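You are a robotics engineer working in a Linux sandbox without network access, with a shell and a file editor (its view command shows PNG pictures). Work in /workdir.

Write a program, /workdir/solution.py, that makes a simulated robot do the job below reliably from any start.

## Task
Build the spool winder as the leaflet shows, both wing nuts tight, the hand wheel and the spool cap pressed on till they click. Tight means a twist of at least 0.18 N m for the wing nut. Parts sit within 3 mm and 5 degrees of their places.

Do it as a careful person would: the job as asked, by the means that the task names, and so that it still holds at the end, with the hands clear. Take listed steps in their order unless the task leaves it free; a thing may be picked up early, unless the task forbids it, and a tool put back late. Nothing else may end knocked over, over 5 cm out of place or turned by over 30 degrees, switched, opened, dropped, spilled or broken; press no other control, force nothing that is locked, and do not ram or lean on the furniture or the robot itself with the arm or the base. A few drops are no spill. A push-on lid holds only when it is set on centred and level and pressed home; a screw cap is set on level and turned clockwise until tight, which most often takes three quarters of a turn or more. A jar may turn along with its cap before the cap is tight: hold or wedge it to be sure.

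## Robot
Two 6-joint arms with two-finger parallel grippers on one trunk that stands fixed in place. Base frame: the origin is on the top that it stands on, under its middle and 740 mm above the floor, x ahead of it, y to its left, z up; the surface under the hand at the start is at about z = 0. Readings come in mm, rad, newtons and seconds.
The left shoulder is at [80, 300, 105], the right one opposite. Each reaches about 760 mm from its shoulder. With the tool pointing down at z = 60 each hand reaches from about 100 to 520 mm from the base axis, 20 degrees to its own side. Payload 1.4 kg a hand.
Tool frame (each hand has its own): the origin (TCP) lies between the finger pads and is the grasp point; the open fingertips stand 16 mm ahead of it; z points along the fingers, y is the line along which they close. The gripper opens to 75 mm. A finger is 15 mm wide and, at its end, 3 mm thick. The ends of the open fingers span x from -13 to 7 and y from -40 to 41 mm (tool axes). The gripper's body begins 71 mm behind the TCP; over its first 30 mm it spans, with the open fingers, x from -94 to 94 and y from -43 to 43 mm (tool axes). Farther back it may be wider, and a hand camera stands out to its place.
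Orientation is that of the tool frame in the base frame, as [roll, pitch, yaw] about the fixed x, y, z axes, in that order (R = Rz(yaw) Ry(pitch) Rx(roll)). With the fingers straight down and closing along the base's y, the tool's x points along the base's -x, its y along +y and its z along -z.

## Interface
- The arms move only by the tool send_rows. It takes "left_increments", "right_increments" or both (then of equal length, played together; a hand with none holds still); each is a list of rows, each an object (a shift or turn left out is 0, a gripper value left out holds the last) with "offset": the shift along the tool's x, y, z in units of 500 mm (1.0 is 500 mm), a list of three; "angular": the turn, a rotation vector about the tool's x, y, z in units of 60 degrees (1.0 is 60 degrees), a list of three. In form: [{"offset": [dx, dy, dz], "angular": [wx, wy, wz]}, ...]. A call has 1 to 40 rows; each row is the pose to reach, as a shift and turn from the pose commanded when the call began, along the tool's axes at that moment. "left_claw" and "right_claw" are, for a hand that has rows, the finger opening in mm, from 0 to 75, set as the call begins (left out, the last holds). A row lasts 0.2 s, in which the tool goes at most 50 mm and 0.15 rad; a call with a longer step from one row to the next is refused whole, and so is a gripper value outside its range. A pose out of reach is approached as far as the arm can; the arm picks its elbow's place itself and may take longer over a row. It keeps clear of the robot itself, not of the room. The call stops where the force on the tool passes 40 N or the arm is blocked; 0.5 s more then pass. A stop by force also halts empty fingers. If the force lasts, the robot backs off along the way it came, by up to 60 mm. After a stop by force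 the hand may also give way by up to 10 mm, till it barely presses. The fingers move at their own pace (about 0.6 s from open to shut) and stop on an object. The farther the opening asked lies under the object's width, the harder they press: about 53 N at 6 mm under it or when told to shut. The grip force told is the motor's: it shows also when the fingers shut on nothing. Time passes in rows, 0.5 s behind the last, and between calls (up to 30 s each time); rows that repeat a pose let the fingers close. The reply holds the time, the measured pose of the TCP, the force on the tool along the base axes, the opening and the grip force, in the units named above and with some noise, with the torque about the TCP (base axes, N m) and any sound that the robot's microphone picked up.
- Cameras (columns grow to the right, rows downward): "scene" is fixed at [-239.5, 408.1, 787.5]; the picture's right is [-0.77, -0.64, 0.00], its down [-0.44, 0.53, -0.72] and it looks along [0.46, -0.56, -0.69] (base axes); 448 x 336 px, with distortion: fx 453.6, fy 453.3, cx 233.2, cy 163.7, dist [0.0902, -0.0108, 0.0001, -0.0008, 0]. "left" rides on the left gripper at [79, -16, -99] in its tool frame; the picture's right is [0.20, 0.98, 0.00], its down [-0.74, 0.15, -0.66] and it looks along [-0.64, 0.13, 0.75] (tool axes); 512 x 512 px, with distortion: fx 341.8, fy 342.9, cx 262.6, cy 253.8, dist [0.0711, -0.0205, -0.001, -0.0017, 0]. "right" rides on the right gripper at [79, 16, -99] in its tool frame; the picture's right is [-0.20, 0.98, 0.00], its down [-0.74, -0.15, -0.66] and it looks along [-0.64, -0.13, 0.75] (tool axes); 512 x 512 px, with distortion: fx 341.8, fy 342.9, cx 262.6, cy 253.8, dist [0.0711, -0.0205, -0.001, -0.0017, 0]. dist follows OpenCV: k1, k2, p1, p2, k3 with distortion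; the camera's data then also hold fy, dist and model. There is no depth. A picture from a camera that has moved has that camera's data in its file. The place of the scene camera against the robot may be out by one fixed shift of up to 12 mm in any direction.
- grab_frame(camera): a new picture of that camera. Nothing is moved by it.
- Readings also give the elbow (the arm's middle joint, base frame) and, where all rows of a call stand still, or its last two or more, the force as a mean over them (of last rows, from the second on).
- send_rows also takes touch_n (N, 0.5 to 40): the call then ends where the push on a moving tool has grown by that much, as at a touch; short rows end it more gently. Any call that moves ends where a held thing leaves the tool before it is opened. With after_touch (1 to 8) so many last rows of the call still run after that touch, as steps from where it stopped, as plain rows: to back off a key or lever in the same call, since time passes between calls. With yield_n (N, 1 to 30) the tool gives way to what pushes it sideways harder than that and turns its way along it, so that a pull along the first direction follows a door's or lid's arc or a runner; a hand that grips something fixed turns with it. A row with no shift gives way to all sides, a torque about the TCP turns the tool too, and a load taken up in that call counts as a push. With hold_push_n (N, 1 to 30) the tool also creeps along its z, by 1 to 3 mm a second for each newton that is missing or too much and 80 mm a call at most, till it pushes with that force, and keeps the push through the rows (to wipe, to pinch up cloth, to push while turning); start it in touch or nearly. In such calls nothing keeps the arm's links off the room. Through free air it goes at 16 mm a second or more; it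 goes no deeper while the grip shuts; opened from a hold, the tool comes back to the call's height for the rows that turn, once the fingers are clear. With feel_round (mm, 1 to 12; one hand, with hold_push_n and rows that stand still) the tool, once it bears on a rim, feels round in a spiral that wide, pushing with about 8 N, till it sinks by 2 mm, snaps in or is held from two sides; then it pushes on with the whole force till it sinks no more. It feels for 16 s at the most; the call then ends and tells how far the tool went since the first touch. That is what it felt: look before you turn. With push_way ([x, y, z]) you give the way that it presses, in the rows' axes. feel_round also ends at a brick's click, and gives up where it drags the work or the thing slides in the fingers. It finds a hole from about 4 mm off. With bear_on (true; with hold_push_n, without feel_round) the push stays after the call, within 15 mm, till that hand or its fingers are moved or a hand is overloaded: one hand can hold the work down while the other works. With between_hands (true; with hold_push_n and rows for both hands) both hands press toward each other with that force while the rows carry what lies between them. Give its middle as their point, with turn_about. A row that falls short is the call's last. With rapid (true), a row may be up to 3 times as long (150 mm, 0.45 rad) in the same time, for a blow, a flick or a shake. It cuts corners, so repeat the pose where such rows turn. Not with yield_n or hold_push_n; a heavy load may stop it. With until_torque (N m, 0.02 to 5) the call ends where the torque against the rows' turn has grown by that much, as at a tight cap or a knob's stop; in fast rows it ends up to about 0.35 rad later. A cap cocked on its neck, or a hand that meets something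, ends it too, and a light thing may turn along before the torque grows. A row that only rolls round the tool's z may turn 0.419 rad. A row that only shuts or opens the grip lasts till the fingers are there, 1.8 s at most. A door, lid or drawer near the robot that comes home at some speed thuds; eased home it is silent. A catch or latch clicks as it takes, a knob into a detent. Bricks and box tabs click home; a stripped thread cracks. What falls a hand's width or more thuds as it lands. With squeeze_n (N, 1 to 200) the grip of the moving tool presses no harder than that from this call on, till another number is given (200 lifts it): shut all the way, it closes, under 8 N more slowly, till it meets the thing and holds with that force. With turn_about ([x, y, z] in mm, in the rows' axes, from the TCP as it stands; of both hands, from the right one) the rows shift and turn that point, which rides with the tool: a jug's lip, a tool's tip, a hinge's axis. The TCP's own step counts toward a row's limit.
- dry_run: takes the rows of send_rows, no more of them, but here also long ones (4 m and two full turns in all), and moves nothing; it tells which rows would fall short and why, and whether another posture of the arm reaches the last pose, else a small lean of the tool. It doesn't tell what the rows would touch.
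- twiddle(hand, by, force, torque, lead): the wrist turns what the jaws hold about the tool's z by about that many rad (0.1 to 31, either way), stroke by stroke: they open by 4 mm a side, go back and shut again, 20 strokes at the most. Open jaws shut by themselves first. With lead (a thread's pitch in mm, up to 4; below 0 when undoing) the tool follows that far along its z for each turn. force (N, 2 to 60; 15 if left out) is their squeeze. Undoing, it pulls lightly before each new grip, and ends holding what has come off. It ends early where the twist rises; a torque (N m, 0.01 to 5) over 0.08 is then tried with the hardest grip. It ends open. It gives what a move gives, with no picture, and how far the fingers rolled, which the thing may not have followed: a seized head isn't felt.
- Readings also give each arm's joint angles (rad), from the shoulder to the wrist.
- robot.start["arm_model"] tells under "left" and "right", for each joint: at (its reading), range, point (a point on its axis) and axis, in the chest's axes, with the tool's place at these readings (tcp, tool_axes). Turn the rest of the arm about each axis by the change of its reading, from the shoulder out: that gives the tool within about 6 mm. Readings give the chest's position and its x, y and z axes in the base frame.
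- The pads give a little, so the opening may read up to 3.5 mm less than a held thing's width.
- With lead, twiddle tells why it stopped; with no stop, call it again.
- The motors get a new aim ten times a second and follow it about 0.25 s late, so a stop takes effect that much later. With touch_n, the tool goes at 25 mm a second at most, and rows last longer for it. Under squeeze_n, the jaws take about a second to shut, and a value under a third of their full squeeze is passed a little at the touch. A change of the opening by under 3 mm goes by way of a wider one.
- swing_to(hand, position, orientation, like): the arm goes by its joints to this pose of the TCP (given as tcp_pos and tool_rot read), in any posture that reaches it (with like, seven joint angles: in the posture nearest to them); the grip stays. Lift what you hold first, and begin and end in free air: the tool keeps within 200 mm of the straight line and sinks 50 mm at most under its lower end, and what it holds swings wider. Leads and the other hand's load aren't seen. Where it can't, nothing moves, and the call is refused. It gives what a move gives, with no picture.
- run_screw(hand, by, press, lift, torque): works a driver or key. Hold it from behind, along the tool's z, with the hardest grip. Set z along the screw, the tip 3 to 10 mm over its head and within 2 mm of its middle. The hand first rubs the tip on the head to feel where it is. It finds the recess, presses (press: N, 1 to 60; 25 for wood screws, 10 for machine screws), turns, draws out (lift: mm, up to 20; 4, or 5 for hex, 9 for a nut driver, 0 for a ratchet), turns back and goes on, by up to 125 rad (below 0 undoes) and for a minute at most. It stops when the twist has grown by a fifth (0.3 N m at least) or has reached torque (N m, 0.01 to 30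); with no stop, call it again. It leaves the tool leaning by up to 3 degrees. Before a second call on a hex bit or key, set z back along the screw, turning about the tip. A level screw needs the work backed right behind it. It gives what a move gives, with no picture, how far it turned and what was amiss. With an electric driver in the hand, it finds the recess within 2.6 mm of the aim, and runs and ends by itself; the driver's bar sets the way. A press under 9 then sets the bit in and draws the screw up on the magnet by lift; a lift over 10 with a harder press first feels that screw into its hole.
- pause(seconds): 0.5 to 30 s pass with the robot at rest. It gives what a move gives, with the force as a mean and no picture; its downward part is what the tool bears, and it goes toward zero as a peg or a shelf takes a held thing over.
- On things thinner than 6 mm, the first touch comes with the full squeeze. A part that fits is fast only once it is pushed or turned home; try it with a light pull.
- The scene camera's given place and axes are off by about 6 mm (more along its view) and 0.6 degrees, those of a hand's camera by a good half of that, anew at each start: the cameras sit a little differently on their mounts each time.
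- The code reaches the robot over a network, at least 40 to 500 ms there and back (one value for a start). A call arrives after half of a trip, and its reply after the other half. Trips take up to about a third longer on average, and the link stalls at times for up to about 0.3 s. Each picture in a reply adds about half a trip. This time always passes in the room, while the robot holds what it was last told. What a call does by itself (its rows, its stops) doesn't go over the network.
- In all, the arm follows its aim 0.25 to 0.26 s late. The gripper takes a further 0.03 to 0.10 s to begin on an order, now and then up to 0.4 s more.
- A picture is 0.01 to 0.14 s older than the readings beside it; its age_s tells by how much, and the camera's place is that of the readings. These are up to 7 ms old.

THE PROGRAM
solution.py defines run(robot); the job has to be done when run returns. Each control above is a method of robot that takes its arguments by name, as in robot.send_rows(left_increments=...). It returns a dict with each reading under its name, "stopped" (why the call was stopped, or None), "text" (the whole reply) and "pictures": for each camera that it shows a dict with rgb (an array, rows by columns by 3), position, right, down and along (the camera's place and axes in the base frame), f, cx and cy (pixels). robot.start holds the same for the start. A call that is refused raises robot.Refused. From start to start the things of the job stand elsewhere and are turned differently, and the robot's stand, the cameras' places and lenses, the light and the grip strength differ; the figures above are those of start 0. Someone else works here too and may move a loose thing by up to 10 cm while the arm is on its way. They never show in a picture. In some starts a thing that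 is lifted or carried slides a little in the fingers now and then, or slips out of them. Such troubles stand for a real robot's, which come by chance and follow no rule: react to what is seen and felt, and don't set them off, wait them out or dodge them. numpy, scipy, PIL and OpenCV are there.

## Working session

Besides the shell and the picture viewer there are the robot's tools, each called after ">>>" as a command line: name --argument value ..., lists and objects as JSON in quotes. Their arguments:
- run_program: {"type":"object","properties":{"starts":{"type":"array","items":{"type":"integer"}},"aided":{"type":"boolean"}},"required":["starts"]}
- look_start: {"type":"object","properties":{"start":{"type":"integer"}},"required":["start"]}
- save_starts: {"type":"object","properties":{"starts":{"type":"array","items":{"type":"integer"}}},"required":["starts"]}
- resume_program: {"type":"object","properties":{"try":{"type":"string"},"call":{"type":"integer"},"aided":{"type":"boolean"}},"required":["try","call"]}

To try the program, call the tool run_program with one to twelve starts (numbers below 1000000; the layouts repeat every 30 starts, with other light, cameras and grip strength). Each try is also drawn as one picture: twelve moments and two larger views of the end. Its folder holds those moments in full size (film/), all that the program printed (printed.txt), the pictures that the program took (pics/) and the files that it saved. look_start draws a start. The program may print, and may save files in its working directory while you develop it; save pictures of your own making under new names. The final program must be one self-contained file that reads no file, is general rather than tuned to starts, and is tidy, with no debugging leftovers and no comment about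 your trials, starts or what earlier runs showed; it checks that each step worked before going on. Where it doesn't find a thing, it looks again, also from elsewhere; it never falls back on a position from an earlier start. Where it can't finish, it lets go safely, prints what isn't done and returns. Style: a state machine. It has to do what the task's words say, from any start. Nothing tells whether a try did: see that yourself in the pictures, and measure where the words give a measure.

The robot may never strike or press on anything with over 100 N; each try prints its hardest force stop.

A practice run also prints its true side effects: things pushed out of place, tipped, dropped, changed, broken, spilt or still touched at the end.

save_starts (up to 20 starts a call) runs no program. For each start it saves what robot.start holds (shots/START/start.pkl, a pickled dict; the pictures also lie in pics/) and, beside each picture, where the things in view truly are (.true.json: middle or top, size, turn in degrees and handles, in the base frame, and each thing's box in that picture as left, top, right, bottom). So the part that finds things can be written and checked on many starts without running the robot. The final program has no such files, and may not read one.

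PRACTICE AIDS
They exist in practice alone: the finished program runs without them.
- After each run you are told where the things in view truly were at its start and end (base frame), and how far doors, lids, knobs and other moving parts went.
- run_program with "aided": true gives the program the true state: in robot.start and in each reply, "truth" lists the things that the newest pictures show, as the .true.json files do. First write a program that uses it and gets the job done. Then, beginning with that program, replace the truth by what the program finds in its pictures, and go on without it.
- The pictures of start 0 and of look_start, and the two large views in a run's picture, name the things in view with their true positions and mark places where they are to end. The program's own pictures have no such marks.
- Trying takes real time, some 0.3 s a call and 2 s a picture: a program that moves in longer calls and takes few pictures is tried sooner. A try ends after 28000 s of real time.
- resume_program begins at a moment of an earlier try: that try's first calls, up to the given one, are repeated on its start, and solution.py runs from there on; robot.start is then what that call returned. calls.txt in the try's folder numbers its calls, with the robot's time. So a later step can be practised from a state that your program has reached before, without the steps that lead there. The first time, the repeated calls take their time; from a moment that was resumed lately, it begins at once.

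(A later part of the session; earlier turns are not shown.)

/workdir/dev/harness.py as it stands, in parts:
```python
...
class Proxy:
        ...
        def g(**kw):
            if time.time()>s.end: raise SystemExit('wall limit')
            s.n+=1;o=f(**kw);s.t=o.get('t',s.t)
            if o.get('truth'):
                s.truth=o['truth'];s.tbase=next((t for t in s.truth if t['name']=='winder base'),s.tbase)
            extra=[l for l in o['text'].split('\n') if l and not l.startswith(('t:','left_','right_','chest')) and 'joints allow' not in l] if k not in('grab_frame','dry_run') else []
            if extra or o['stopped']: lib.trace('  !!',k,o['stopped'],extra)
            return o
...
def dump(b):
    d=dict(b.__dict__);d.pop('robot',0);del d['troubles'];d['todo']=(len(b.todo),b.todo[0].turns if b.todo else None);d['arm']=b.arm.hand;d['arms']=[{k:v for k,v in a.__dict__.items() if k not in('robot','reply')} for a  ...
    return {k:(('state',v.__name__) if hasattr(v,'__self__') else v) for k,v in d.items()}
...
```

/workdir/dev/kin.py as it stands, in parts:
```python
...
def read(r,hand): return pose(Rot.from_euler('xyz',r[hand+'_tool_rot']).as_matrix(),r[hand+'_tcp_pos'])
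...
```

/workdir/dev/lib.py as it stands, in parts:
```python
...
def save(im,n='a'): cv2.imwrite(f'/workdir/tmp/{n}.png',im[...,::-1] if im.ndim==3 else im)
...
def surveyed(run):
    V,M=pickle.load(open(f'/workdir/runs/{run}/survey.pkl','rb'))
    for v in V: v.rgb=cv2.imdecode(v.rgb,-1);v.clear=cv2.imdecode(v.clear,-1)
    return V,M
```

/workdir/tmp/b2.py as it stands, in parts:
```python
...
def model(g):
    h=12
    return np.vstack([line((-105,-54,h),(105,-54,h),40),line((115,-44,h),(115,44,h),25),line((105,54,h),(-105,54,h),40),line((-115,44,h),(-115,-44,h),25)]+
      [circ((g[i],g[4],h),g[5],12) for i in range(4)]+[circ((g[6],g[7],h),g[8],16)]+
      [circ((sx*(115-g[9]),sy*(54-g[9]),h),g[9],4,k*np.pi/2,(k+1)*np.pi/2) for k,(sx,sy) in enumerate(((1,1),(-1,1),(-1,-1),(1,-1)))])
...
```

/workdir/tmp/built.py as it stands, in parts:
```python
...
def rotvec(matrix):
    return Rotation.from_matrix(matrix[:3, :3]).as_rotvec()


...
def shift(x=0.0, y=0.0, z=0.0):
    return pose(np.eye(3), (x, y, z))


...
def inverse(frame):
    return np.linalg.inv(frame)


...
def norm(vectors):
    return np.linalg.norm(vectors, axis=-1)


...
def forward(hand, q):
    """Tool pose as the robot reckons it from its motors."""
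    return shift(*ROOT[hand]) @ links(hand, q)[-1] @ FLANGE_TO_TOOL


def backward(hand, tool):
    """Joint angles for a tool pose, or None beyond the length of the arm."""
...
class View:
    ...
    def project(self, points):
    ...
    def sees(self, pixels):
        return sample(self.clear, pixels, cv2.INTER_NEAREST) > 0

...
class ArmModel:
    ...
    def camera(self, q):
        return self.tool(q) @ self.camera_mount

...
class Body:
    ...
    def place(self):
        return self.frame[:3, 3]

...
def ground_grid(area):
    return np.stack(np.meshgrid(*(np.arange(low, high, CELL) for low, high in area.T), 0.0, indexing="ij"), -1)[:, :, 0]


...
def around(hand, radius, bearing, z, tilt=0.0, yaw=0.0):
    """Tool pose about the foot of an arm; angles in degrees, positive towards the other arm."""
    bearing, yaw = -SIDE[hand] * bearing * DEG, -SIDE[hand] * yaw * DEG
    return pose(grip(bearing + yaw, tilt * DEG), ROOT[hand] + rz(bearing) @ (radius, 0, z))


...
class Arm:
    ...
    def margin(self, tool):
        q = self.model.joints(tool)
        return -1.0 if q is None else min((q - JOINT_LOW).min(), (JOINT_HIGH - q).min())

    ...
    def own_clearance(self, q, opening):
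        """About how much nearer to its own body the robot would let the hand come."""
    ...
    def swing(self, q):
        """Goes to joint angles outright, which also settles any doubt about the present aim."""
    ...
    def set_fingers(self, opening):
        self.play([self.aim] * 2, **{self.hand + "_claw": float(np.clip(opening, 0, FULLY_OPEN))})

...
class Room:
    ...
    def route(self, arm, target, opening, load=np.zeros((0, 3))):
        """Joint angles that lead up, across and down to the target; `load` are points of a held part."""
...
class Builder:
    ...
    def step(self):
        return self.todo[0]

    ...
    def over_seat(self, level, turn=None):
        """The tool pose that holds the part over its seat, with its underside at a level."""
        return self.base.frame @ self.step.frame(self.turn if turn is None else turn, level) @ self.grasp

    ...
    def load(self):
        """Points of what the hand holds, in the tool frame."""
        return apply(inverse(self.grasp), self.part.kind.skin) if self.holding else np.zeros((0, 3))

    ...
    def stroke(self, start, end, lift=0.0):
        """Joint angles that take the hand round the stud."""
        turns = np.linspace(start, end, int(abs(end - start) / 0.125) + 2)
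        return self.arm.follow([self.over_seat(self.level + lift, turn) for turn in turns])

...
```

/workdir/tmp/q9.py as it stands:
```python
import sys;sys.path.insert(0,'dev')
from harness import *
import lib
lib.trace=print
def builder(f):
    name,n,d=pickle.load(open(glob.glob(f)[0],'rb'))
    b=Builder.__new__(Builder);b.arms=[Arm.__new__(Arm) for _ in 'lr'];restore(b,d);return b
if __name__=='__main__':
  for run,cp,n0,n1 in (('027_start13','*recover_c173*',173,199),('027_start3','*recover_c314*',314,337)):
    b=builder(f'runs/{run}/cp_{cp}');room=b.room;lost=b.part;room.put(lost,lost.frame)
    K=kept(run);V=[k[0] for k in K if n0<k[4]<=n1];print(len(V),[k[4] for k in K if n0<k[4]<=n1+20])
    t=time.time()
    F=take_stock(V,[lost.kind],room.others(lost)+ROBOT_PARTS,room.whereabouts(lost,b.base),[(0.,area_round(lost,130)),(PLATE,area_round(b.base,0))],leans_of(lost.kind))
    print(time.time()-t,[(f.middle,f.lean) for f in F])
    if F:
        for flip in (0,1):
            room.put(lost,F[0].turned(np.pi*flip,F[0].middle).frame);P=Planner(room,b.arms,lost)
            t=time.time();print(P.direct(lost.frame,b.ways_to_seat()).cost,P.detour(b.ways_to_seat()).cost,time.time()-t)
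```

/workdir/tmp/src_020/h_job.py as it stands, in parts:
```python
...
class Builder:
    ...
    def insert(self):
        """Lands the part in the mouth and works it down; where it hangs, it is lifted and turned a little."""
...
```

```bash
cd /workdir; cat > tmp/t3.py <<'EOF'
import sys,glob,re
for s in sys.argv[2:]:
    txt=open(f'runs/{sys.argv[1]}_start{s}/out.txt').read();print('##',s,*re.findall(r'straddle.*',txt),*[' '.join(x.split()) for x in re.findall(r'X seek[^\]]*',txt)][-1:])
    R=re.findall(r'X (\w+) cmd (\S+) read (\S+) nut (\S+) base (\S+) z (\S+) T (\S+) Fz (\S+) w (\S+)(.*)',txt)
    o='';b0=float(R[0][4]);n0=next((float(r[3]) for r in R if r[3]!='nan'),0)
    for i,(tag,cmd,rd,nut,base,z,T,F,w,rest) in enumerate(R):
        o+=('' if tag=='t' else '\n'*(tag=='shut')+tag[0].upper()+':')+'%.0f/%.0f'%((n0-float(nut)+180)%360-180,100*float(T))+('b%.0f'%((b0-float(base)+180)%360-180) if abs(float(base)-b0)>1 and i%2 else '')+(f'(z{z},F{float(F):.0f})' if tag=='shut' or i%6==0 else '')+' '
    print(o,rest)
EOF
python3 tmp/t3.py 034 1 2 8 5 3 10 4 11
```

```text
## 1 straddle left 1.7 tilt 0 -4 -45 length 180 X seek 0.07 [ 0. 0. -0.04 -0.06 -0.04 0.01 -0.05 0.05 -0.05 0. 0.09 0.11
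P:0/11(z-1.8,F6) P:6/15 O:6/-1 B:6/2 
S:6/2(z0.2,F0) 7/13 10/13(z-1.3,F11) 13/17 15/19 17/21 19/22 20/21 21/21(z-1.3,F12) 21/14 22/19 22/23 23/27 25/32 27/31(z-1.6,F11) 27/28b2 30/31 32/40b2 35/39 O:35/-2b2 37/43(z-2.6,F13) 39/47b2 46/12 49/3b2 52/7 56/8b2 59/7(z-2.7,F12) 62/6b2 65/11 68/7b2 71/8 74/10b2 77/12(z-2.8,F11) 80/14b2 83/12 86/8b2 89/15 92/9b2 95/11(z-3.1,F12) 98/13b2 101/14 104/10b2 107/12 110/15b2 113/11(z-3.0,F14) 116/10b2 O:116/0   [38.0, 54.0] 0.0
## 2 straddle right 2.0 tilt 0 -125 -150 length 180 X seek 0.05 [ 0. 0.03 0.01 0.01 0.01 0. -0.08 0.04 0.05 0.07 0.1 0.13
P:nan/7(z-1.3,F8) P:nan/13 P:nan/14 O:nan/1 B:nan/0 
S:nan/-2(z1.7,F0) nan/15(z0.5,F12) nan/12 nan/17 nan/21 nan/21 nan/22 nan/17(z0.4,F11) nan/16 nan/20 nan/19 nan/22 nan/24 nan/26(z0.2,F12) nan/28 nan/27 nan/38 nan/39 nan/40 O:nan/-3(z0.9,F0) nan/31 nan/40 nan/41 nan/46 nan/52 nan/53(z1.3,F14) nan/53 nan/48 nan/58b3 nan/65 nan/61b3 nan/68(z1.0,F14) nan/76b4 nan/71 nan/78b4 nan/77 nan/79b6 nan/58(z0.9,F14) nan/55b13 nan/64 nan/66b16 nan/58 nan/66b20 nan/69(z1.0,F13) nan/55b25 nan/72 O:nan/5b27    0.0
## 8 straddle left 1.7 tilt 0 175 135 length 180 X seek 0.05 [0. 0. 0.34
P:nan/9(z-3.0,F7) P:nan/6 P:nan/9 P:nan/28 O:nan/-1 B:nan/-1 
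S:nan/13(z1.0,F0) nan/38b2 nan/51 O:nan/6b4 nan/40 nan/45b9 nan/35(z-1.8,F15) nan/51b14 nan/50 nan/57b19 nan/55 nan/68b23 nan/60(z-1.9,F15) nan/58b30 nan/60 nan/70b35 nan/67 nan/72b39 nan/64(z-2.1,F14) nan/72b44 nan/73 nan/70b49 nan/66 nan/80b54 nan/75(z-2.4,F15) nan/71b60 nan/83 nan/68b67 nan/70 nan/69b72 O:nan/4(z-1.0,F0)    0.0
## 5 straddle left 3.7 tilt 0 -20 -45 length 180 X seek 0.05 [0. 0. 0.3
P:0/8(z-2.4,F7) P:5/11 P:18/8 P:36/8 P:41/6 P:59/9 P:nan/13(z-2.6,F8) P:96/10 P:101/9 P:119/10 P:137/35 O:137/3b2 B:137/-2(z-4.3,F-0) 
S:136/11b26(z-3.8,F-0) 136/47 O:136/5b26 136/44 137/55b29 136/55(z-5.1,F11) 137/56b34 137/55 136/59b40 137/55 137/54b45 137/59(z-5.4,F11) 137/58b51 136/58 136/59b57 137/60 136/59b62 136/64(z-5.5,F11) 136/61b68 136/65 136/61b74 136/64 136/66b80 136/67(z-5.4,F10) 137/66b85 136/65 137/62b91 136/71 136/62b98 O:136/0(z-4.4,F0)   [38.0, 54.0] 0.1
## 3 straddle right 1.7 tilt 0 70 30 length 180 X seek 0.05 [ 0. 0. 0. 0.02 0.05 -0.03 0.03 0.01 -0.01 0.07 0.18
P:0/6(z-1.6,F8) P:6/12 O:6/0 B:6/-1 
S:6/6(z4.8,F0) 8/11 10/15(z3.4,F12) 13/12 16/16 19/22 21/23 24/24 26/25(z3.1,F12) 29/28 31/29 33/31b2 36/35 38/35b2 40/36(z2.8,F13) nan/28b4 nan/28 nan/35b7 nan/21 O:nan/1b8 nan/34(z3.6,F13) 46/27b10 46/34 49/37b12 48/32 49/29b16 50/30(z3.2,F12) 50/27b20 51/35 52/23b24 52/19   [38.0, 54.0] 53.3
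## 10 straddle right 2.7 tilt 0 145 45 length 180 X seek 0.05 [0. 0. 0.24
P:0/10(z-2.0,F8) P:nan/8 P:nan/13 P:nan/13 P:nan/19 O:nan/4 B:21/6(z4.1,F-0) 
S:21/-6(z4.3,F-1) 21/15 24/13 25/16 25/6 25/-12(z2.1,F16) -13/6 -12/7 -9/6 -6/6 -3/9 0/8(z1.2,F17) 3/8 6/11 8/8 11/10 14/12 16/14(z1.0,F16) 19/13 O:19/0 20/11 20/15 21/13 23/15(z2.7,F16) 25/13 nan/25 nan/17 nan/18 nan/14 nan/12(z2.7,F16) nan/18 nan/15 nan/21 nan/24 nan/24 nan/27(z1.9,F16) nan/21 36/22 38/29b2 40/33 41/29b4 41/26(z1.7,F16) 42/34b8 43/18   [38.0, 54.0] 59.3
## 4 straddle right 1.7 tilt 0 70 30 length 180 X seek 0.04 [ 0. 0. 0. 0.04 0.02 -0.01 0.1 0.02 0.07 0.05 0.11 0.12
P:0/6(z-1.0,F8) P:88/5 P:99/8 P:111/11 P:116/8 O:116/0 B:116/-5(z-0.0,F1) 
S:119/11(z0.0,F0) 121/19 124/19 127/21 129/22 132/27(z-1.3,F11) 135/29 138/31 140/35 142/33 145/38b2 148/38(z-1.6,F10) 149/42b3 O:150/2 151/38b5 152/37 154/39b7 155/48(z-1.3,F12) 157/52b8 160/61 162/58b8 164/62 167/66b9 169/65(z-1.7,F12) 171/64b10 173/74 175/78b10 177/76 -180/80b11 -169/8(z-2.2,F11) -165/7b12 -162/6 -159/8b12 -156/9 -153/8b12 -150/3(z-2.6,F12) -147/5b12 -144/6 -140/6b12 -137/6 O:-137/3b12   [38.0, 54.0] 0.1
## 11 straddle right 1.7 tilt 0 70 30 length 180 X seek 0.05 [ 0. 0. 0. -0.02 0.04 0.02 0.07 0.08 0. 0.05 0.05 0.13
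P:0/3(z-1.5,F8) P:88/4 P:94/6 P:116/18 O:116/1 B:116/3 
S:119/7(z0.6,F1) 121/16 124/20 127/21 129/22 132/27 135/29(z-1.3,F15) 138/33 140/37 143/40 145/46 O:146/-2 147/37(z-1.3,F18) 149/46b2 152/46 155/52b2 157/55 159/58b2 162/61(z-1.8,F18) 165/62b2 167/68 169/76b2 172/72 173/72b3 175/79(z-2.3,F16) 177/79b3 179/80 -179/79b4 -178/62 -177/75b7 -176/82(z-2.9,F17) -174/68b11 -159/5 -156/9b12 -153/4 nan/3b12 nan/5(z-3.5,F15) nan/7b12 O:nan/-2    0.1
```

```bash
cd /workdir && grep -H '!!' runs/034_start*/out.txt | cut -c1-150; grep -n 'tighten to -22' runs/033_start48/out.txt | tail -2 | cut -c1-20; awk '/straddle left 3.1/{f=1} f&&/TRUE|regrip|tighten|wound|!!|VERIFY wing/{print} /== collar/{f=0}' runs/033_start48/out.txt | sed 's/  */ /g' | cut -c1-200 | tail -22; grep -B12 'straddle left 3.1' runs/033_start48/out.txt | sed 's/  */ /g' | cut -c1-120
```

```text
467: 661  1219    ti
472: 670  1236    ti
 593 1093 wound [-1.15 -1.59 1.05] 0.03
 596 1102 TRUE [-0.5 0.7 2.1] yaw -127.0 tilt 0 | mine [-0.04 0.02 2.54]
 596 1102 regrip seen 2.54 reckoned 2.21 [-0.47 0.97 -2.02]
 599 1112 wound [-1.1 -0.97 -0.36] 0.05
 602 1121 TRUE [-0.5 0.7 1.1] yaw 53.0 tilt 0 | mine [-0.05 0.02 2.37]
 602 1121 regrip seen 2.37 reckoned 1.71 [-1.6 -0.74 -2.14]
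 605 1131 wound [-1.3 -0.67 -1.17] 0.1
 608 1139 TRUE [ 0.39 -0.4 1.1 ] yaw -127.0 tilt 0 | mine [-0.07 0.03 1.66]
 608 1139 regrip seen 1.66 reckoned 1.21 [-0.72 0.88 -2.17]
 611 1150 wound [-1.74 -1.48 -0.09] 0.03
 614 1158 TRUE [ 0.39 -0.4 0.1 ] yaw 53.0 tilt 0 | mine [-0.06 0.03 1.08]
 614 1158 regrip seen 1.08 reckoned 0.71 [-0.3 1.03 -1.73]
 617 1165 wound [-0.71 -1.76 -1.26] 0.08
 630 1179 tighten to -2100 level 0.21 [-0.02 0.03 0.01 0. 0.02 0.03 0.02 0.05 0.09 0.08 0.11 0.06]
 634 1190 TRUE [ 0.39 -0.4 0.1 ] yaw -128.0 tilt 0 | mine [-0.07 0.03 0.47]
 634 1190 regrip seen 0.47 reckoned 0.21 [-0.44 1.86 -0.98]
 661 1219 tighten to -2280 level 0.00 [ 0.03 0. 0.01 -0.01 0. 0.02 0.02 0.1 0.19 0.25 0.27 0.32 0.29 0.28 0.04 0.02 0.05 -0.02 0.01 0. 0. 0.06 0.02 0.02]
 665 1230 TRUE [ 0.39 -0.4 0.1 ] yaw 66.0 tilt 0 | mine [-0.1 0.04 0.28]
 665 1230 regrip seen 0.28 reckoned 0.00 [0.03 0.86 0.03]
 670 1236 tighten to -2297 level 0.00 [0.23 0.26 0.45]
 674 1241 TRUE [ 0.29 -1.39 0.1 ] yaw 66.0 tilt 0 | mine [-0.05 0.03 -0.19]
 674 1241 VERIFY wing nut -0.19
 536 941 base [0.38 0.04 0.44] yaw 0.12 z 0.39 0.8
 538 944 base [-0.12 0.61 -0.12] yaw 0.19 z 0.28 0.84
 538 944 miss [0.13 0.03 0. ] gap 3.75
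 539 946 landed -1.88 [-0.7, 1.7, 1.2]
 541 949 base [-0.02 0.21 -0.31] yaw 0.15 z -0.03 0.78
 541 949 in hand [-1.41 0.03 1.24] [-0. 0.04 -0. ] 0.67
 541 949 TRUE [-0.5 0.7 6.1] yaw 175.0 tilt 0 | mine [-0.65 -0.02 6.5 ]
 541 949 thread [-0.65 -0.02 6.5 ]
 544 955 base [-0.93 -1.54 0.37] yaw -0.56 z 0.26 0.79
 544 955 in hand [ 0.83 -0.29 -0.2 ] [-0. -0.03 -0. ] 0.56
 544 955 TRUE [-0.5 0.7 6.1] yaw 65.0 tilt 0 | mine [-0.49 0.19 6.15]
 544 955 thread [-0.49 0.19 6.15]
 546 958 straddle left 3.1 tilt 0 -109 -120 length 180
```

```bash
cd /workdir && for s in 8 5 10 1 4; do echo "## $s"; grep -B3 'thread \[' runs/034_start$s/out.txt | grep TRUE | tail -2 | sed 's/  */ /g' | cut -c1-60; grep 'straddle' runs/034_start$s/out.txt;  grep 'X seek\|X pre\|X open\|X shut\|X back' runs/034_start$s/out.txt | sed 's/  */ /g' | cut -c1-135 | tail -14| head -11; done; grep 'X t' runs/034_start1/out.txt | sed -n 18,23p;grep 'X t' runs/034_start4/out.txt | sed -n 25,29p
```

```text
## 8
 125 222 TRUE [-164.84 -8.75 -37.9 ] yaw 55.0 tilt 0 | mine 
 128 228 TRUE [-164.96 -13.38 -37.9 ] yaw 56.0 tilt 0 | mine
 130   231 straddle left 1.7 tilt 0 175 135 length 180
 220 442 X seek 0.05 [ 0. 0.02 0. 0. 0.02 0.03 -0.01 0.03 0.01 -0.04 -0.01 -0.06]
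 252 477 X pre cmd -1983 read 177.6 nut nan base -88 z -3.0 T 0.09 Fz 7.2 w 12.2 50.6
 260 482 X pre cmd -2019 read 141.6 nut nan base -88 z -3.3 T 0.06 Fz 7.2 w 12.2 51.6
 263 484 X pre cmd -2025 read 135.8 nut nan base -88 z -3.3 T 0.09 Fz 6.3 w 12.2 50.5
 263 484 X seek 0.05 [ 0.02 -0.01 0.05 0.03 0.08 0.01 0.04 0.05 0.05 0.03 0.07 0.07]
 272 499 X pre cmd -2031 read 130.7 nut nan base -89 z -2.8 T 0.28 Fz 6.8 w 12.2 50.7
 272 499 X seek 0.05 [0. 0. 0.34]
 276 504 X open cmd -2031 read 130.9 nut nan base -89 z -1.0 T -0.01 Fz 0.9 w 42.2 0.0
 279 507 X back cmd -2031 read 128.9 nut nan base -89 z 0.9 T -0.01 Fz -0.8 w 42.2 0.1
 282 510 X shut cmd -2031 read 129.0 nut nan base -89 z 1.0 T 0.13 Fz 0.1 w 12.2 51.3
 293 520 X open cmd -2037 read 126.3 nut nan base -92 z 0.6 T 0.06 Fz 0.7 w 21.3 0.0
## 5
 112 220 TRUE [-0.41 0.52 6.1 ] yaw 90.0 tilt 0 | mine [ 0.2
 115 226 TRUE [0.58 0.48 6.1 ] yaw -19.0 tilt 0 | mine [0.16
 117   230 straddle left 3.7 tilt 0 -20 -45 length 180
 236 490 X pre cmd -2109 read 51.9 nut 68 base -87 z -2.3 T 0.06 Fz 6.7 w 12.2 [38.0, 54.0] 50.5
 241 494 X pre cmd -2127 read 33.8 nut 50 base -87 z -2.3 T 0.09 Fz 8.6 w 12.2 [38.0, 54.0] 51.1
 247 500 X pre cmd -2151 read 9.7 nut nan base -87 z -2.6 T 0.13 Fz 7.7 w 12.2 51.4
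 251 503 X pre cmd -2163 read -2.6 nut 13 base -87 z -2.3 T 0.10 Fz 6.6 w 12.2 [38.0, 54.0] 51.2
 254 506 X pre cmd -2169 read -8.4 nut 8 base -87 z -2.3 T 0.09 Fz 7.9 w 12.2 [38.0, 54.0] 50.9
 259 510 X pre cmd -2187 read -26.3 nut -10 base -87 z -2.4 T 0.10 Fz 8.0 w 12.2 [38.0, 54.0] 51.3
 262 513 X seek 0.05 [ 0.04 0.05 0.11 0.05 0.06 0.06 0.02 0.03 0.06 -0.01 0.02 0.04]
 271 529 X pre cmd -2211 read -49.0 nut -28 base -89 z -1.8 T 0.35 Fz 6.3 w 12.1 [38.0, 54.0] 50.9
 271 529 X seek 0.05 [0. 0. 0.3]
 275 534 X open cmd -2211 read -48.7 nut -28 base -89 z -1.1 T 0.03 Fz -0.3 w 42.1 [38.0, 54.0] 0.1
 278 538 X back cmd -2188 read -28.2 nut -28 base -89 z -4.3 T -0.02 Fz -0.2 w 42.1 [38.0, 54.0] 0.2
## 10
 97 186 TRUE [0.43 1.1 6.1 ] yaw -98.0 tilt 0 | mine [0.04 0
 100 193 TRUE [0.43 1.1 6.1 ] yaw 154.0 tilt 0 | mine [-0.09
 102   204 straddle right 2.7 tilt 0 145 45 length 180
 166 396 X seek 0.05 [ 0. 0. 0.01 -0.01 0.03]
 201 436 X pre cmd -1917 read -116.1 nut -100 base 85 z -2.0 T 0.10 Fz 7.7 w 12.2 [38.0, 54.0] 58.5
 204 438 X pre cmd -1923 read -122.2 nut nan base 85 z -2.1 T 0.08 Fz 6.9 w 12.2 59.1
 207 441 X pre cmd -1929 read -128.2 nut nan base 85 z -1.8 T 0.13 Fz 7.9 w 11.9 59.1
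 210 443 X pre cmd -1935 read -133.7 nut nan base 84 z -2.0 T 0.13 Fz 6.5 w 11.9 59.5
 210 443 X seek 0.05 [-0.01 -0.03 -0.02 0.01 0.03 0.01 0.01 -0.01 0.06 0.08 0.07 0.08]
 219 459 X pre cmd -1941 read -139.5 nut nan base 84 z -2.1 T 0.19 Fz 6.1 w 11.9 59.0
 219 459 X seek 0.05 [0. 0. 0.24]
 223 464 X open cmd -1941 read -139.5 nut nan base 84 z -1.1 T 0.04 Fz 3.5 w 41.9 0.1
 226 471 X back cmd -2031 read 129.3 nut -121 base 84 z 4.1 T 0.06 Fz -0.4 w 41.9 [38.0, 54.0] 0.1
 229 474 X shut cmd -2031 read 129.2 nut -121 base 84 z 4.3 T -0.06 Fz -0.6 w 28.4 [38.0, 54.0] 59.2
## 1
 112 205 TRUE [-0.32 -0.75 6.1 ] yaw 108.0 tilt 0 | mine [ 0
 115 211 TRUE [ 0.68 -0.73 6.1 ] yaw -2.0 tilt 0 | mine [ 0.
 117   215 straddle left 1.7 tilt 0 -4 -45 length 180
 210 433 X seek 0.07 [-0.02 -0.02 0. -0.02 0.01 -0.03 -0.02 -0.02 -0.01 -0.02 -0.03 -0.02]
 227 454 X pre cmd -2079 read 82.0 nut 98 base -90 z -1.8 T 0.11 Fz 5.9 w 12.1 [38.0, 54.0] 58.7
 230 456 X pre cmd -2085 read 76.1 nut 92 base -90 z -1.8 T 0.15 Fz 7.0 w 12.1 [38.0, 54.0] 59.3
 230 456 X seek 0.07 [ 0. 0. -0.04 -0.06 -0.04 0.01 -0.05 0.05 -0.05 0. 0.09 0.11]
 234 460 X open cmd -2085 read 76.2 nut 92 base -90 z -1.0 T -0.01 Fz 0.6 w 42.1 [38.0, 54.0] 0.0
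 237 464 X back cmd -2068 read 92.0 nut 92 base -90 z 0.2 T 0.02 Fz -0.5 w 42.1 [38.0, 54.0] 0.0
 240 467 X shut cmd -2068 read 92.0 nut 92 base -90 z 0.2 T 0.02 Fz 0.2 w 12.4 [38.0, 54.0] 58.8
 299 509 X open cmd -2122 read 41.4 nut 63 base -92 z -0.7 T -0.02 Fz -0.1 w 21.1 [38.0, 54.0] 0.1
 384 571 X open cmd -2200 read -38.7 nut -18 base -92 z -1.4 T 0.00 Fz -0.3 w 21.1 [38.0, 54.0] 0.0
## 4
 79 152 TRUE [ 0. -1. 6.1] yaw 5.0 tilt 0 | mine [-0.06 -0.0
 82 158 TRUE [ 0. -1. 6.1] yaw -104.0 tilt 0 | mine [-0.47 -
  84   162 straddle right 1.7 tilt 0 70 30 length 180
 166 384 X pre cmd -1890 read -89.7 nut 105 base -89 z -1.0 T 0.06 Fz 8.2 w 12.2 [38.0, 54.0] 50.9
 177 395 X seek 0.04 [ 0.07 -0.02 0.01 -0.01 0.04 0.02 -0.03 0.03 -0.01 0.05 0. 0. ]
 191 418 X pre cmd -1980 read -180.0 nut 17 base -90 z -1.8 T 0.05 Fz 6.2 w 12.2 [38.0, 54.0] 50.8
 195 422 X pre cmd -1992 read 168.6 nut 6 base -90 z -2.0 T 0.08 Fz 7.0 w 12.2 [38.0, 54.0] 50.7
 199 426 X pre cmd -2004 read 156.9 nut -6 base -90 z -1.9 T 0.11 Fz 6.7 w 12.0 [38.0, 54.0] 50.9
 202 428 X pre cmd -2010 read 151.0 nut -11 base -90 z -1.9 T 0.08 Fz 7.7 w 12.0 [38.0, 54.0] 50.6
 202 428 X seek 0.04 [ 0. 0. 0. 0.04 0.02 -0.01 0.1 0.02 0.07 0.05 0.11 0.12]
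 206 434 X open cmd -2010 read 151.1 nut -11 base -90 z -1.1 T 0.00 Fz -1.0 w 42.0 [38.0, 54.0] 0.0
 209 438 X back cmd -2016 read 144.1 nut -11 base -90 z -0.0 T -0.05 Fz 0.9 w 42.0 [38.0, 54.0] 0.0
 212 441 X shut cmd -2016 read 144.1 nut -14 base -90 z 0.0 T 0.11 Fz 0.0 w 12.3 [38.0, 54.0] 50.9
 253 480 X open cmd -2052 read 111.6 nut -45 base -92 z -0.4 T 0.02 Fz -0.3 w 21.3 [38.0, 54.0] 0.1
 295   505 X t cmd -2122 read 41.0 nut 63 base -92 z -1.6 T 0.39 Fz 13.2 w 12.1 [38.0, 54.0] 59.1
 305   516 X t cmd -2125 read 37.9 nut 61 base -92 z -2.6 T 0.43 Fz 13.2 w 12.2 [38.0, 54.0] 59.5
 308   518 X t cmd -2128 read 35.7 nut 59 base -92 z -2.5 T 0.47 Fz 11.8 w 12.2 [38.0, 54.0] 58.9
 311   520 X t cmd -2131 read 29.9 nut 52 base -92 z -2.6 T 0.12 Fz 17.3 w 12.2 [38.0, 54.0] 59.0
 314   522 X t cmd -2134 read 26.9 nut 49 base -92 z -2.7 T 0.03 Fz 11.9 w 12.1 [38.0, 54.0] 59.4
 317   524 X t cmd -2137 read 23.7 nut 46 base -92 z -2.7 T 0.07 Fz 12.9 w 12.1 [38.0, 54.0] 59.0
 295   521 X t cmd -2091 read 74.3 nut -70 base -99 z -2.1 T 0.78 Fz 13.6 w 12.9 [38.0, 54.0] 51.1
 298   524 X t cmd -2094 read 71.4 nut -72 base -100 z -2.1 T 0.76 Fz 12.4 w 12.7 [38.0, 54.0] 51.0
 301   527 X t cmd -2097 read 68.5 nut -75 base -100 z -2.1 T 0.80 Fz 12.0 w 12.9 [38.0, 54.0] 51.4
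 304   530 X t cmd -2100 read 60.7 nut -86 base -101 z -2.2 T 0.08 Fz 11.3 w 12.3 [38.0, 54.0] 51.1
 307   532 X t cmd -2103 read 57.1 nut -90 base -101 z -2.4 T 0.07 Fz 11.9 w 12.3 [38.0, 54.0] 51.0
```

```bash
cd /workdir
cat > tmp/u1.py <<'EOF'
import sys;sys.path.insert(0,'dev')
from harness import *
V,M=surveyed('033_start55');P=np.array([2,-418,7.])
ims=[]
for i,v in enumerate(V):
    p=v.project(P)
    if (p>-20).all() and (p<532).all() and (P-v.eye)@v.camera[:3,2]>0: print(i,p,v.sees(p[None]));im=v.rgb.copy();cv2.circle(im,tuple(p.astype(int)),30,(255,0,0));ims.append(im)
A=np.array([(-150,-800),(720,650.)]);g=ground_grid(A);c=np.zeros(g.shape[:2])
for v in V: c+=v.sees(v.project(g))*(norm(g-v.eye)<520)*((g-v.eye)@v.camera[:3,2]>0)
im=cv2.applyColorMap(np.uint8(np.clip(c*40,0,255)),cv2.COLORMAP_TURBO)[...,::-1].copy()
import re
n=0
for f in glob.glob('tmp/R*.pkl')+glob.glob('runs/033*/cp_00_choose*')+glob.glob('runs/027*/cp_00_choose*'):
    r=pickle.load(open(f,'rb'));r=r[2]['room'] if isinstance(r,tuple) else r
    if len(r.bodies)!=21: print(f,len(r.bodies))
    for b in r.bodies: cv2.circle(im,tuple(((b.place[:2]-A[0])/CELL)[::-1].astype(int)),2,(255,255,255),-1)
im=im[::-1,::-1];im=cv2.copyMakeBorder(im,0,512-im.shape[0],0,0,0)
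save(np.hstack(ims[:1]+[im]))
EOF
python3 tmp/u1.py
```

```text
10 [-14.53 391.32] [False]
11 [-11.03 401.35] [False]
29 [ 20.96 289.87] [ True]
33 [86.09 18.68] [ True]
tmp/R20.pkl 20
runs/033_start55/cp_00_choose_c70_t79.2.pkl 20
```

View /workdir/tmp/a.png

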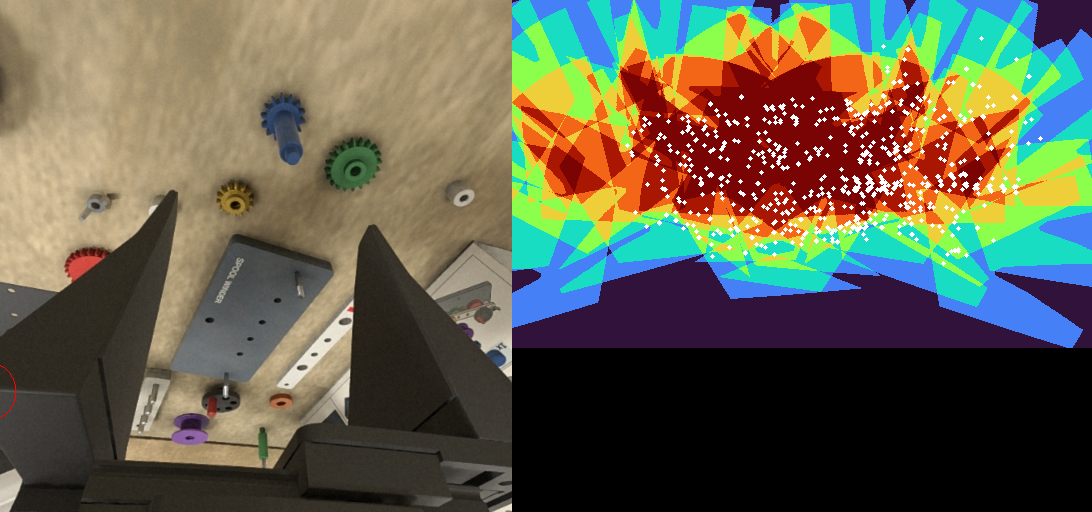

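```bash
cd /workdir && cat > tmp/u2.py <<'EOF'
import sys;sys.path.insert(0,'dev')
from harness import *
V,M=surveyed('033_start55')
s=cv2.imread(sorted(glob.glob('runs/033_start55/film/*'))[-1])[...,::-1];s=cv2.resize(s,(int(s.shape[1]*512/s.shape[0]),512))
save(np.hstack([V[29].rgb,V[33].rgb,s]))
EOF
python3 tmp/u2.py
```

```text
(no output)
```

View /workdir/tmp/a.png

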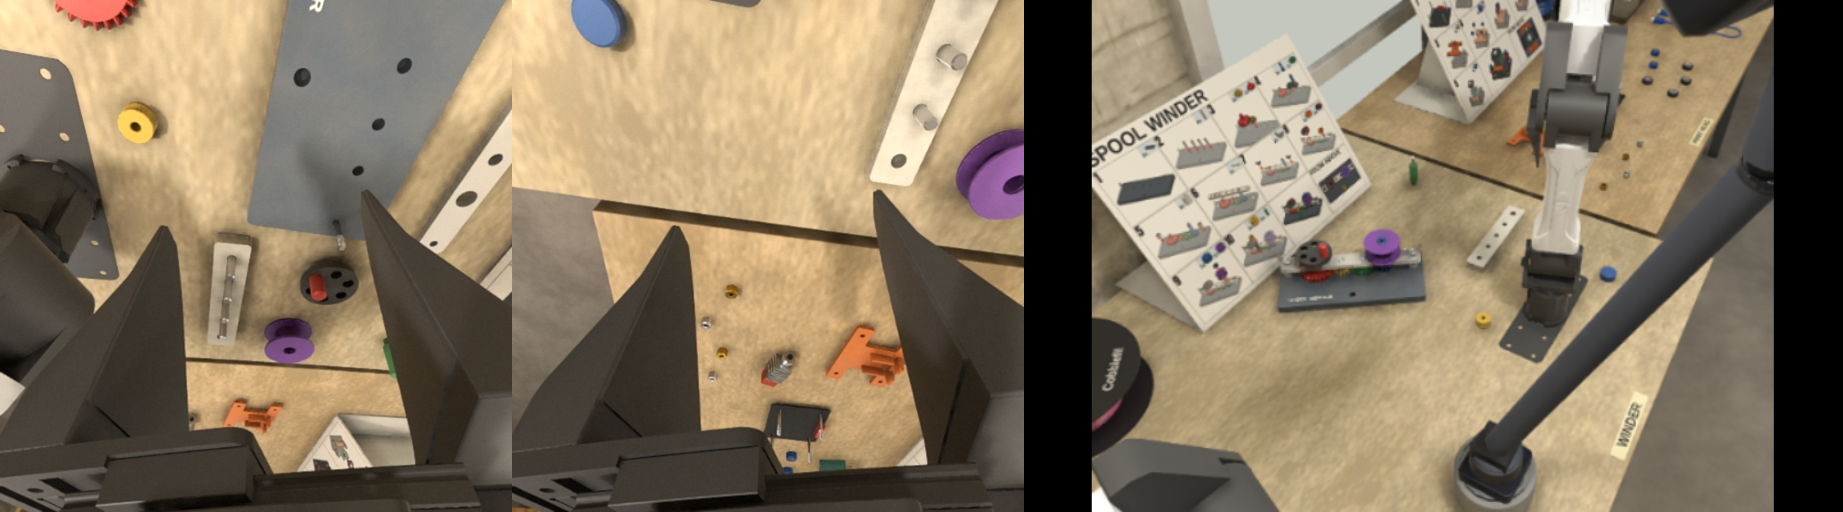

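```bash
cd /workdir && sed -n '744,757p;386,391p;410,414p' runs/033_start56/calls.txt | cut -c1-400; sed -n '196,210p;236,256p' runs/033_start56/out.txt | sed 's/  */ /g' | cut -c1-140; cat > tmp/u3.py <<'EOF'
import sys;sys.path.insert(0,'tmp')
from q9 import *
b=builder('runs/033_start56/cp_14_recover_c756*');a=b.arm
print(a.q,a.aim,a.model.errors[:6],a.opening,b.turn/DEG)
T=b.over_seat(b.step.mouth+HOVER)
for q in b.room.route(a,T,58,b.load()): print(q,round(a.own_clearance(q,56),1),forward(a.hand,q)[:3,3])
EOF
sed -i 's/,a.opening,/,/' tmp/u3.py; python3 tmp/u3.py
```

```text
386 639.0 s grab_frame
387 640.5 s send_rows
388 642.0 s send_rows
389 643.3 s send_rows
390 643.5 s dry_run
391 644.4 s send_rows
410 673.1 s send_rows
411 675.5 s send_rows
412 676.6 s send_rows
413 677.8 s send_rows
414 681.0 s send_rows
744 1449.2 s send_rows
745 1449.4 s dry_run
746 1451.1 s send_rows
747 1452.6 s send_rows
748 1452.9 s dry_run
749 1453.1 s dry_run
750 1454.0 s send_rows
751 1457.0 s send_rows
752 1458.1 s send_rows
753 1458.3 s dry_run
754 1459.2 s send_rows
755 1459.5 s dry_run
756 1460.4 s send_rows
757 1460.7 s dry_run
 321 492 sunk [-0.11 -0.55 18.8 ] [0.0, 0.5, -1.5]
 322 493 sunk [ 0.07 0.3 12.49] [-0.4, 0.6, -1.0]
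 323 495 sunk [ 0.05 -0.06 5.24] [0.0, 0.3, 0.9]
 324 497 sunk [-0.24 0.31 -0.58] [0.4, 0.8, 1.0]
 325 498 pressed 4 [ 0.37 -0.26 -0.75] [0.9, -0.5, 3.4] False
 329 503 base [-0.1 -0.13 -0.23] yaw -0.05 z -0.30 0.79
 329 503 on seat [-0.11 -0.23 -0.32] 0.77
 329 503 TRUE [-0.31 -0. 0. ] yaw 0.0 tilt 0 | mine [-0.11 -0.23 -0.32]
 329 503 VERIFY bridge -0.32
 329 503 == wing nut right [ 400. -200. 0.] lean 0 cost 0.5 tilt 0 0 turn 165 
 333 512 seen wing nut [ 5. -2.4 0. ] turn 140.1 0.16
 333 512 SETBACK approach the wing nut is not where it was
 357 557 hit wing nut 123 [ 451.65 -235.35 5.56] 0.62 119
 357 557 hit wing nut 0 [ 449.65 -235.35 7.75] 0.59 -1
 357 557 hit wing nut 90 [ 453.65 -235.85 6.87] 0.38 1
 380 630 straddle right 1.7 tilt 0 56 30 length 180
 384 636 base [-0.59 0.53 -0.11] yaw 0.05 z -1.00 0.85
 386 639 base [ 0.57 -0.14 -0.01] yaw -0.09 z -1.00 0.87
 386 639 on seat [-0.01 0.01 6.12] 0.82
 386 639 TRUE [0.67 0.27 6.1 ] yaw -121.0 tilt 0 | mine [-0.01 0.01 6.12]
 386 639 regrip seen 6.12 reckoned 5.74 [0.54 0.3 1.11]
 388 642 wound [1.74 0.48 6.52] 0.08
 390 643 SETBACK reach_back the hand would meet the robot's own body
 395 651 straddle right 2.7 tilt 0 30 0 length 180
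 399 657 base [-0.7 -0.74 0.28] yaw -0.07 z -0.70 0.88
 401 660 base [0.52 0.12 0.11] yaw 0.05 z -0.57 0.89
 401 660 on seat [-0. 0.01 6.01] 0.77
 401 660 TRUE [0.67 0.27 5.1 ] yaw -147.0 tilt 0 | mine [-0. 0.01 6.01]
 401 660 regrip seen 6.01 reckoned 5.67 [ 0.53 -0.35 0.84]
 403 664 wound [ 0.34 -0.68 6.18] 0.02
 405 665 SETBACK reach_back the hand would meet the robot's own body
 410 673 straddle right 4.2 tilt -10 0 -120 length 180
 413 677 SETBACK straddle row 31 goes too far
 414 678 straddle right 8.4 tilt -17 0 -15 length 180
 418 685 base [-0.55 -0.02 -0.27] yaw 0.01 z -0.82 0.9
 420 688 base [ 0.02 0.22 -0.04] yaw 0.08 z -0.85 0.85
[-1.43 -0.39  2.11  1.29  1.7   0.9 ] [-1.42 -0.38  2.1   1.3   1.7   0.9 ] [ 0.    0.   -0.01  0.02  0.01 -0.07] -34.50000000000001
[-1.43 -0.39  2.1   1.3   1.7   0.9 ] 46.5 [  97.59 -471.32  128.92]
[ 0.18 -0.39  2.12  1.32  1.4  -0.95] 69.6 [ 226.92 -278.17  125.24]
[ 0.18 -0.41  2.2   1.25  1.4  -0.95] 61.3 [ 225.88 -278.24  106.66]
[ 0.18 -0.39  2.27  1.18  1.4  -0.95] 54.0 [ 225.4  -278.29   86.94]
```

```bash
cd /workdir && cat > tmp/u3.py <<'EOF'
import sys;sys.path.insert(0,'tmp')
from q9 import *
b=builder('runs/033_start56/cp_14_recover_c756*');a=b.arm
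T=b.over_seat(b.step.mouth+HOVER)
R=b.room.route(a,T,58,b.load())
print([round(a.own_clearance(q,56),1) for q in np.linspace(R[0],R[1],12)])
for c in (390,405,413):
  b=builder(f'runs/033_start56/cp_11_recover_c{c}*');a=b.arm
  P=b.stroke(b.turn-np.pi,b.turn,3) if c<410 else [a.q]
  print(P[len(P)//2],[round(a.own_clearance(q,42)) for q in P])
EOF
python3 tmp/u3.py; ls runs/023_start0 runs/025_start0 | head -30; cat runs/025_start0/solution.py | head -50
```

```text
[np.float64(46.5), np.float64(46.9), np.float64(47.1), np.float64(47.2), np.float64(41.4), np.float64(28.2), np.float64(21.4), np.float64(22.6), np.float64(31.3), np.float64(45.4), np.float64(62.6), np.float64(69.6)]
[ 0.4  -0.16  2.21  1.09  1.55 -0.16] [75, 76, 78, 81, 84, 88, 80, 69, 59, 49, 41, 34, 25, 23, 23, 27, 32, 40, 49, 60, 68, 65, 63, 62, 62, 61]
[ 0.3  -0.13  2.19  1.08  1.55  0.26] [66, 72, 75, 75, 75, 76, 77, 79, 83, 87, 84, 72, 62, 52, 43, 36, 26, 23, 22, 25, 30, 37, 46, 56, 67, 65]
[ 0.08 -0.46  2.12  1.4   1.54  1.74] [76]
runs/023_start0:
calls.txt
dry.pkl
film
film.png
pics
printed.txt
solution.py

runs/025_start0:
calls.txt
film
film.png
pics
printed.txt
solution.py
import sys; sys.path.insert(0,'/workdir/dev')
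from lib import *
def rows(T0,P): return [{"offset":(s[:3,3]/500).tolist(),"angular":(rotvec(s)/(60*DEG)).tolist()} for s in (inverse(T0)@p for p in P)]
def run(robot):
    st=int(os.getcwd().split('start')[-1]);op=[36,8,22,50,72,30][st];rng=np.random.default_rng(st)
    a=Arm(robot,'right');a.swing(backward('right',around('right',230,0,130)));a.set_fingers(op);T0=forward('right',a.aim);out=[];t0=time.time()
    if st==0:
        P=[around('right',r,0,4,-20,90)@shift(z=-16) for r in [230,200,180,165,150,140,130]+list(range(123,49,-3))]
        P=[p for p in P if a.margin(p)>0.02]
        for claw in (None,0,75):
            r=robot.dry_run(right_increments=rows(T0,P),**({} if claw is None else {'right_claw':claw}));print(claw,[k for k in r if not k.startswith(('left','right','chest'))],r['text'][:300],r.get('t'))
        for b in (-90,90):
            r=robot.dry_run(right_increments=rows(T0,[around('right',150,-b,30,0,0),around('right',150,b,30,0,0)]));print('jump',r['text'][:400])
        r=robot.dry_run(right_increments=rows(T0,[around('right',250,0,30,0,-110),around('right',250,0,30,0,110)]));print('roll',r['text'][:400])
        home=a.joints(around('right',170,-88,30));a.play([a.joints(around('right',200,-88,100))]+a.shake(home));print('home',(a.q-home)*1000)
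        for r in range(135,100,-2):
            q=a.joints(around('right',r,-88,30));txt=robot.dry_run(right_increments=rows(forward('right',home),[forward('right',q)]))['text'][:160]
            try: a.play([q,q])
            except Setback as e: print(r,'fell',txt,a.reply['text'][-200:]);break
            d=a.q-q;a.play(a.shake(home));print(r,txt,d*1000,'back',(a.q-home)*1000)
        return
    while time.time()-t0<240:
        b,z,tilt,yaw=rng.uniform(-105,105),rng.choice([rng.uniform(2,25),rng.uniform(2,130)]),rng.uniform(-42,46),rng.uniform(-125,125)
        if rng.random()<0.8: P=[around('right',r,b,z,tilt,yaw)@shift(z=-16) for r in [260,230,215,200,190,180]+list(range(172,49,-4))]
        else: b=rng.uniform(-80,40);P=[pose(grip((80+yaw)*DEG,tilt*DEG),rz(b*DEG)@(r,0,z))@shift(z=-16) for r in [260,230,215,200,190,180]+list(range(172,49,-4))]
        P=[p for p in P if a.margin(p)>0.02]
        if len(P)<5: continue
        P=[forward('right',(a.aim+backward('right',P[0]))/2)]+P
        try: r=robot.dry_run(right_increments=rows(T0,P));out.append((op,(b,tilt,yaw,z,0),P,r['text']))
        except robot.Refused as e: pass
    pickle.dump(out,open('dry.pkl','wb'));print(len(out))
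```

```bash
cd /workdir && cat > solution.py <<'EOF'
import sys; sys.path.insert(0,'/workdir/dev')
from lib import *
def rows(T0,P): return [{"offset":(s[:3,3]/500).tolist(),"angular":(rotvec(s)/(60*DEG)).tolist()} for s in (inverse(T0)@p for p in P)]
def run(robot):
    st=int(os.getcwd().split('start')[-1]);rng=np.random.default_rng(st)
    a=Arm(robot,'right');q0=np.array([-1.43,-0.39,2.1,1.3,1.7,0.9]);q1=np.array([0.18,-0.39,2.12,1.32,1.4,-0.95])
    a.swing(backward('right',around('right',230,0,130)));a.swing(q0);op=56;a.set_fingers(op)
    print(robot.dry_run(**a.rows(np.linspace(q0,q1,16)[1:]))['text'][:500])
    a.swing(backward('right',around('right',230,0,130)));T0=forward('right',a.aim);out=[];t0=time.time()
    while time.time()-t0<120:
        b,z,tilt,yaw=rng.uniform(-95,60),rng.uniform(20,170),rng.uniform(-25,35),rng.uniform(-50,50)
        P=[around('right',r,b,z,tilt,yaw)@shift(z=-16) for r in [300,270]+list(range(250,109,-4))]
        P=[p for p in P if a.margin(p)>0.02]
        if len(P)<5: continue
        P=[forward('right',(a.aim+backward('right',P[0]))/2)]+P
        try: r=robot.dry_run(right_increments=rows(T0,P));out.append((op,(b,tilt,yaw,z,0),P,r['text']))
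        except robot.Refused as e: pass
    pickle.dump(out,open('dry.pkl','wb'));print(len(out))
EOF
```

```text
(no output)
```

>>> run_program --starts '[56,35]' --aided true

```text
start 56: the program ran to its end; ended at 78 s after 416 calls; force stops 0; side effects: none; picture: runs/035_start56/film.png
truly, at the start (base frame, mm): winder base middle [211.0, -334.0, 23.0], turned -91.0 degrees; crank gear middle [277.0, -132.0, 18.0], turned 19.0 degrees; small idler gear middle [411.0, -61.0, 8.0], turned 174.0 degrees; large idler gear middle [348.0, -433.0, 8.0], turned -10.0 degrees; spindle gear middle [333.0, -295.0, 33.0], turned 32.0 degrees; winder pillar middle [313.0, 19.0, 8.0], turned -115.0 degrees; winder pillar middle [309.0, -66.0, 8.0], turned 164.0 degrees; winder bridge middle [458.0, -351.0, 4.0], turned -97.0 degrees; spool collar middle [530.0, -642.0, 4.0], turned -48.0 degrees; empty sample spool middle [356.0, -601.0, 13.0], turned 11.0 degrees; guide post middle [395.0, -349.0, 32.0], turned 35.0 degrees; guide roller middle [191.0, -480.0, 7.0], turned 175.0 degrees; wing nut middle [166.0, -29.0, 8.0], turned -38.0 degrees; wing nut middle [399.0, -200.0, 8.0], turned 100.0 degrees; hand wheel middle [97.0, -467.0, 21.0], turned 36.0 degrees; spool cap middle [429.0, -528.0, 7.0], turned -46.0 degrees
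truly, at the end (base frame, mm): winder base middle [211.0, -334.0, 23.0], turned -91.0 degrees; crank gear middle [277.0, -132.0, 18.0], turned 19.0 degrees; small idler gear middle [411.0, -61.0, 8.0], turned 174.0 degrees; large idler gear middle [348.0, -433.0, 8.0], turned -10.0 degrees; spindle gear middle [333.0, -295.0, 33.0], turned 32.0 degrees; winder pillar middle [313.0, 19.0, 8.0], turned -115.0 degrees; winder pillar middle [309.0, -66.0, 8.0], turned 164.0 degrees; winder bridge middle [458.0, -351.0, 4.0], turned -97.0 degrees; spool collar middle [530.0, -642.0, 4.0], turned -48.0 degrees; empty sample spool middle [356.0, -601.0, 13.0], turned 11.0 degrees; guide post middle [395.0, -349.0, 32.0], turned 35.0 degrees; guide roller middle [191.0, -480.0, 7.0], turned 175.0 degrees; wing nut middle [166.0, -29.0, 8.0], turned -38.0 degrees; wing nut middle [399.0, -200.0, 8.0], turned 100.0 degrees; hand wheel middle [97.0, -467.0, 21.0], turned 36.0 degrees; spool cap middle [429.0, -528.0, 7.0], turned -46.0 degrees
right hand would fall short: row 14, 15 (row 14: joint 4, 6 at its end (1 is at the shoulder); short by 10.0 mm and 3.229 rad; another posture of the arm reaches the last pose)
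411

start 35: the program ran to its end; ended at 129 s after 253 calls; force stops 0; side effects: none; picture: runs/035_start35/film.png
truly, at the start (base frame, mm): winder base middle [345.0, -34.0, 23.0], turned -88.0 degrees; steel axle middle [259.0, -218.0, 21.0], turned -87.0 degrees; steel axle middle [261.0, -250.0, 21.0], turned -87.0 degrees; steel axle middle [262.0, -282.0, 21.0], turned -87.0 degrees; steel axle middle [264.0, -314.0, 21.0], turned -87.0 degrees; crank gear middle [404.0, 166.0, 18.0], turned 41.0 degrees; small idler gear middle [185.0, -26.0, 8.0], turned 97.0 degrees; large idler gear middle [201.0, -106.0, 8.0], turned 52.0 degrees; spindle gear middle [327.0, 288.0, 33.0], turned -119.0 degrees; winder pillar middle [374.0, 270.0, 8.0], turned -104.0 degrees; winder pillar middle [235.0, 145.0, 8.0], turned -83.0 degrees; winder bridge middle [470.0, -50.0, 4.0], turned -84.0 degrees; spool collar middle [169.0, -248.0, 4.0], turned -157.0 degrees; empty sample spool middle [345.0, -344.0, 13.0], turned -142.0 degrees; guide post middle [442.0, -301.0, 32.0], turned -115.0 degrees; guide roller middle [504.0, -338.0, 7.0], turned 66.0 degrees
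truly, at the end (base frame, mm): winder base middle [345.0, -34.0, 23.0], turned -88.0 degrees; steel axle middle [259.0, -218.0, 21.0], turned -87.0 degrees; steel axle middle [261.0, -250.0, 21.0], turned -87.0 degrees; steel axle middle [262.0, -282.0, 21.0], turned -87.0 degrees; steel axle middle [264.0, -314.0, 21.0], turned -87.0 degrees; crank gear middle [404.0, 166.0, 18.0], turned 41.0 degrees; small idler gear middle [185.0, -26.0, 8.0], turned 97.0 degrees; large idler gear middle [201.0, -106.0, 8.0], turned 52.0 degrees; spindle gear middle [327.0, 288.0, 33.0], turned -119.0 degrees; winder pillar middle [374.0, 270.0, 8.0], turned -104.0 degrees; winder pillar middle [235.0, 145.0, 8.0], turned -83.0 degrees; winder bridge middle [470.0, -50.0, 4.0], turned -84.0 degrees; spool collar middle [169.0, -248.0, 4.0], turned -157.0 degrees; empty sample spool middle [345.0, -344.0, 13.0], turned -142.0 degrees; guide post middle [442.0, -301.0, 32.0], turned -115.0 degrees; guide roller middle [504.0, -338.0, 7.0], turned 66.0 degrees
right hand would fall short: row 14, 15 (row 14: joint 4, 6 at its end (1 is at the shoulder); short by 10.0 mm and 3.229 rad; another posture of the arm reaches the last pose)
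248
```

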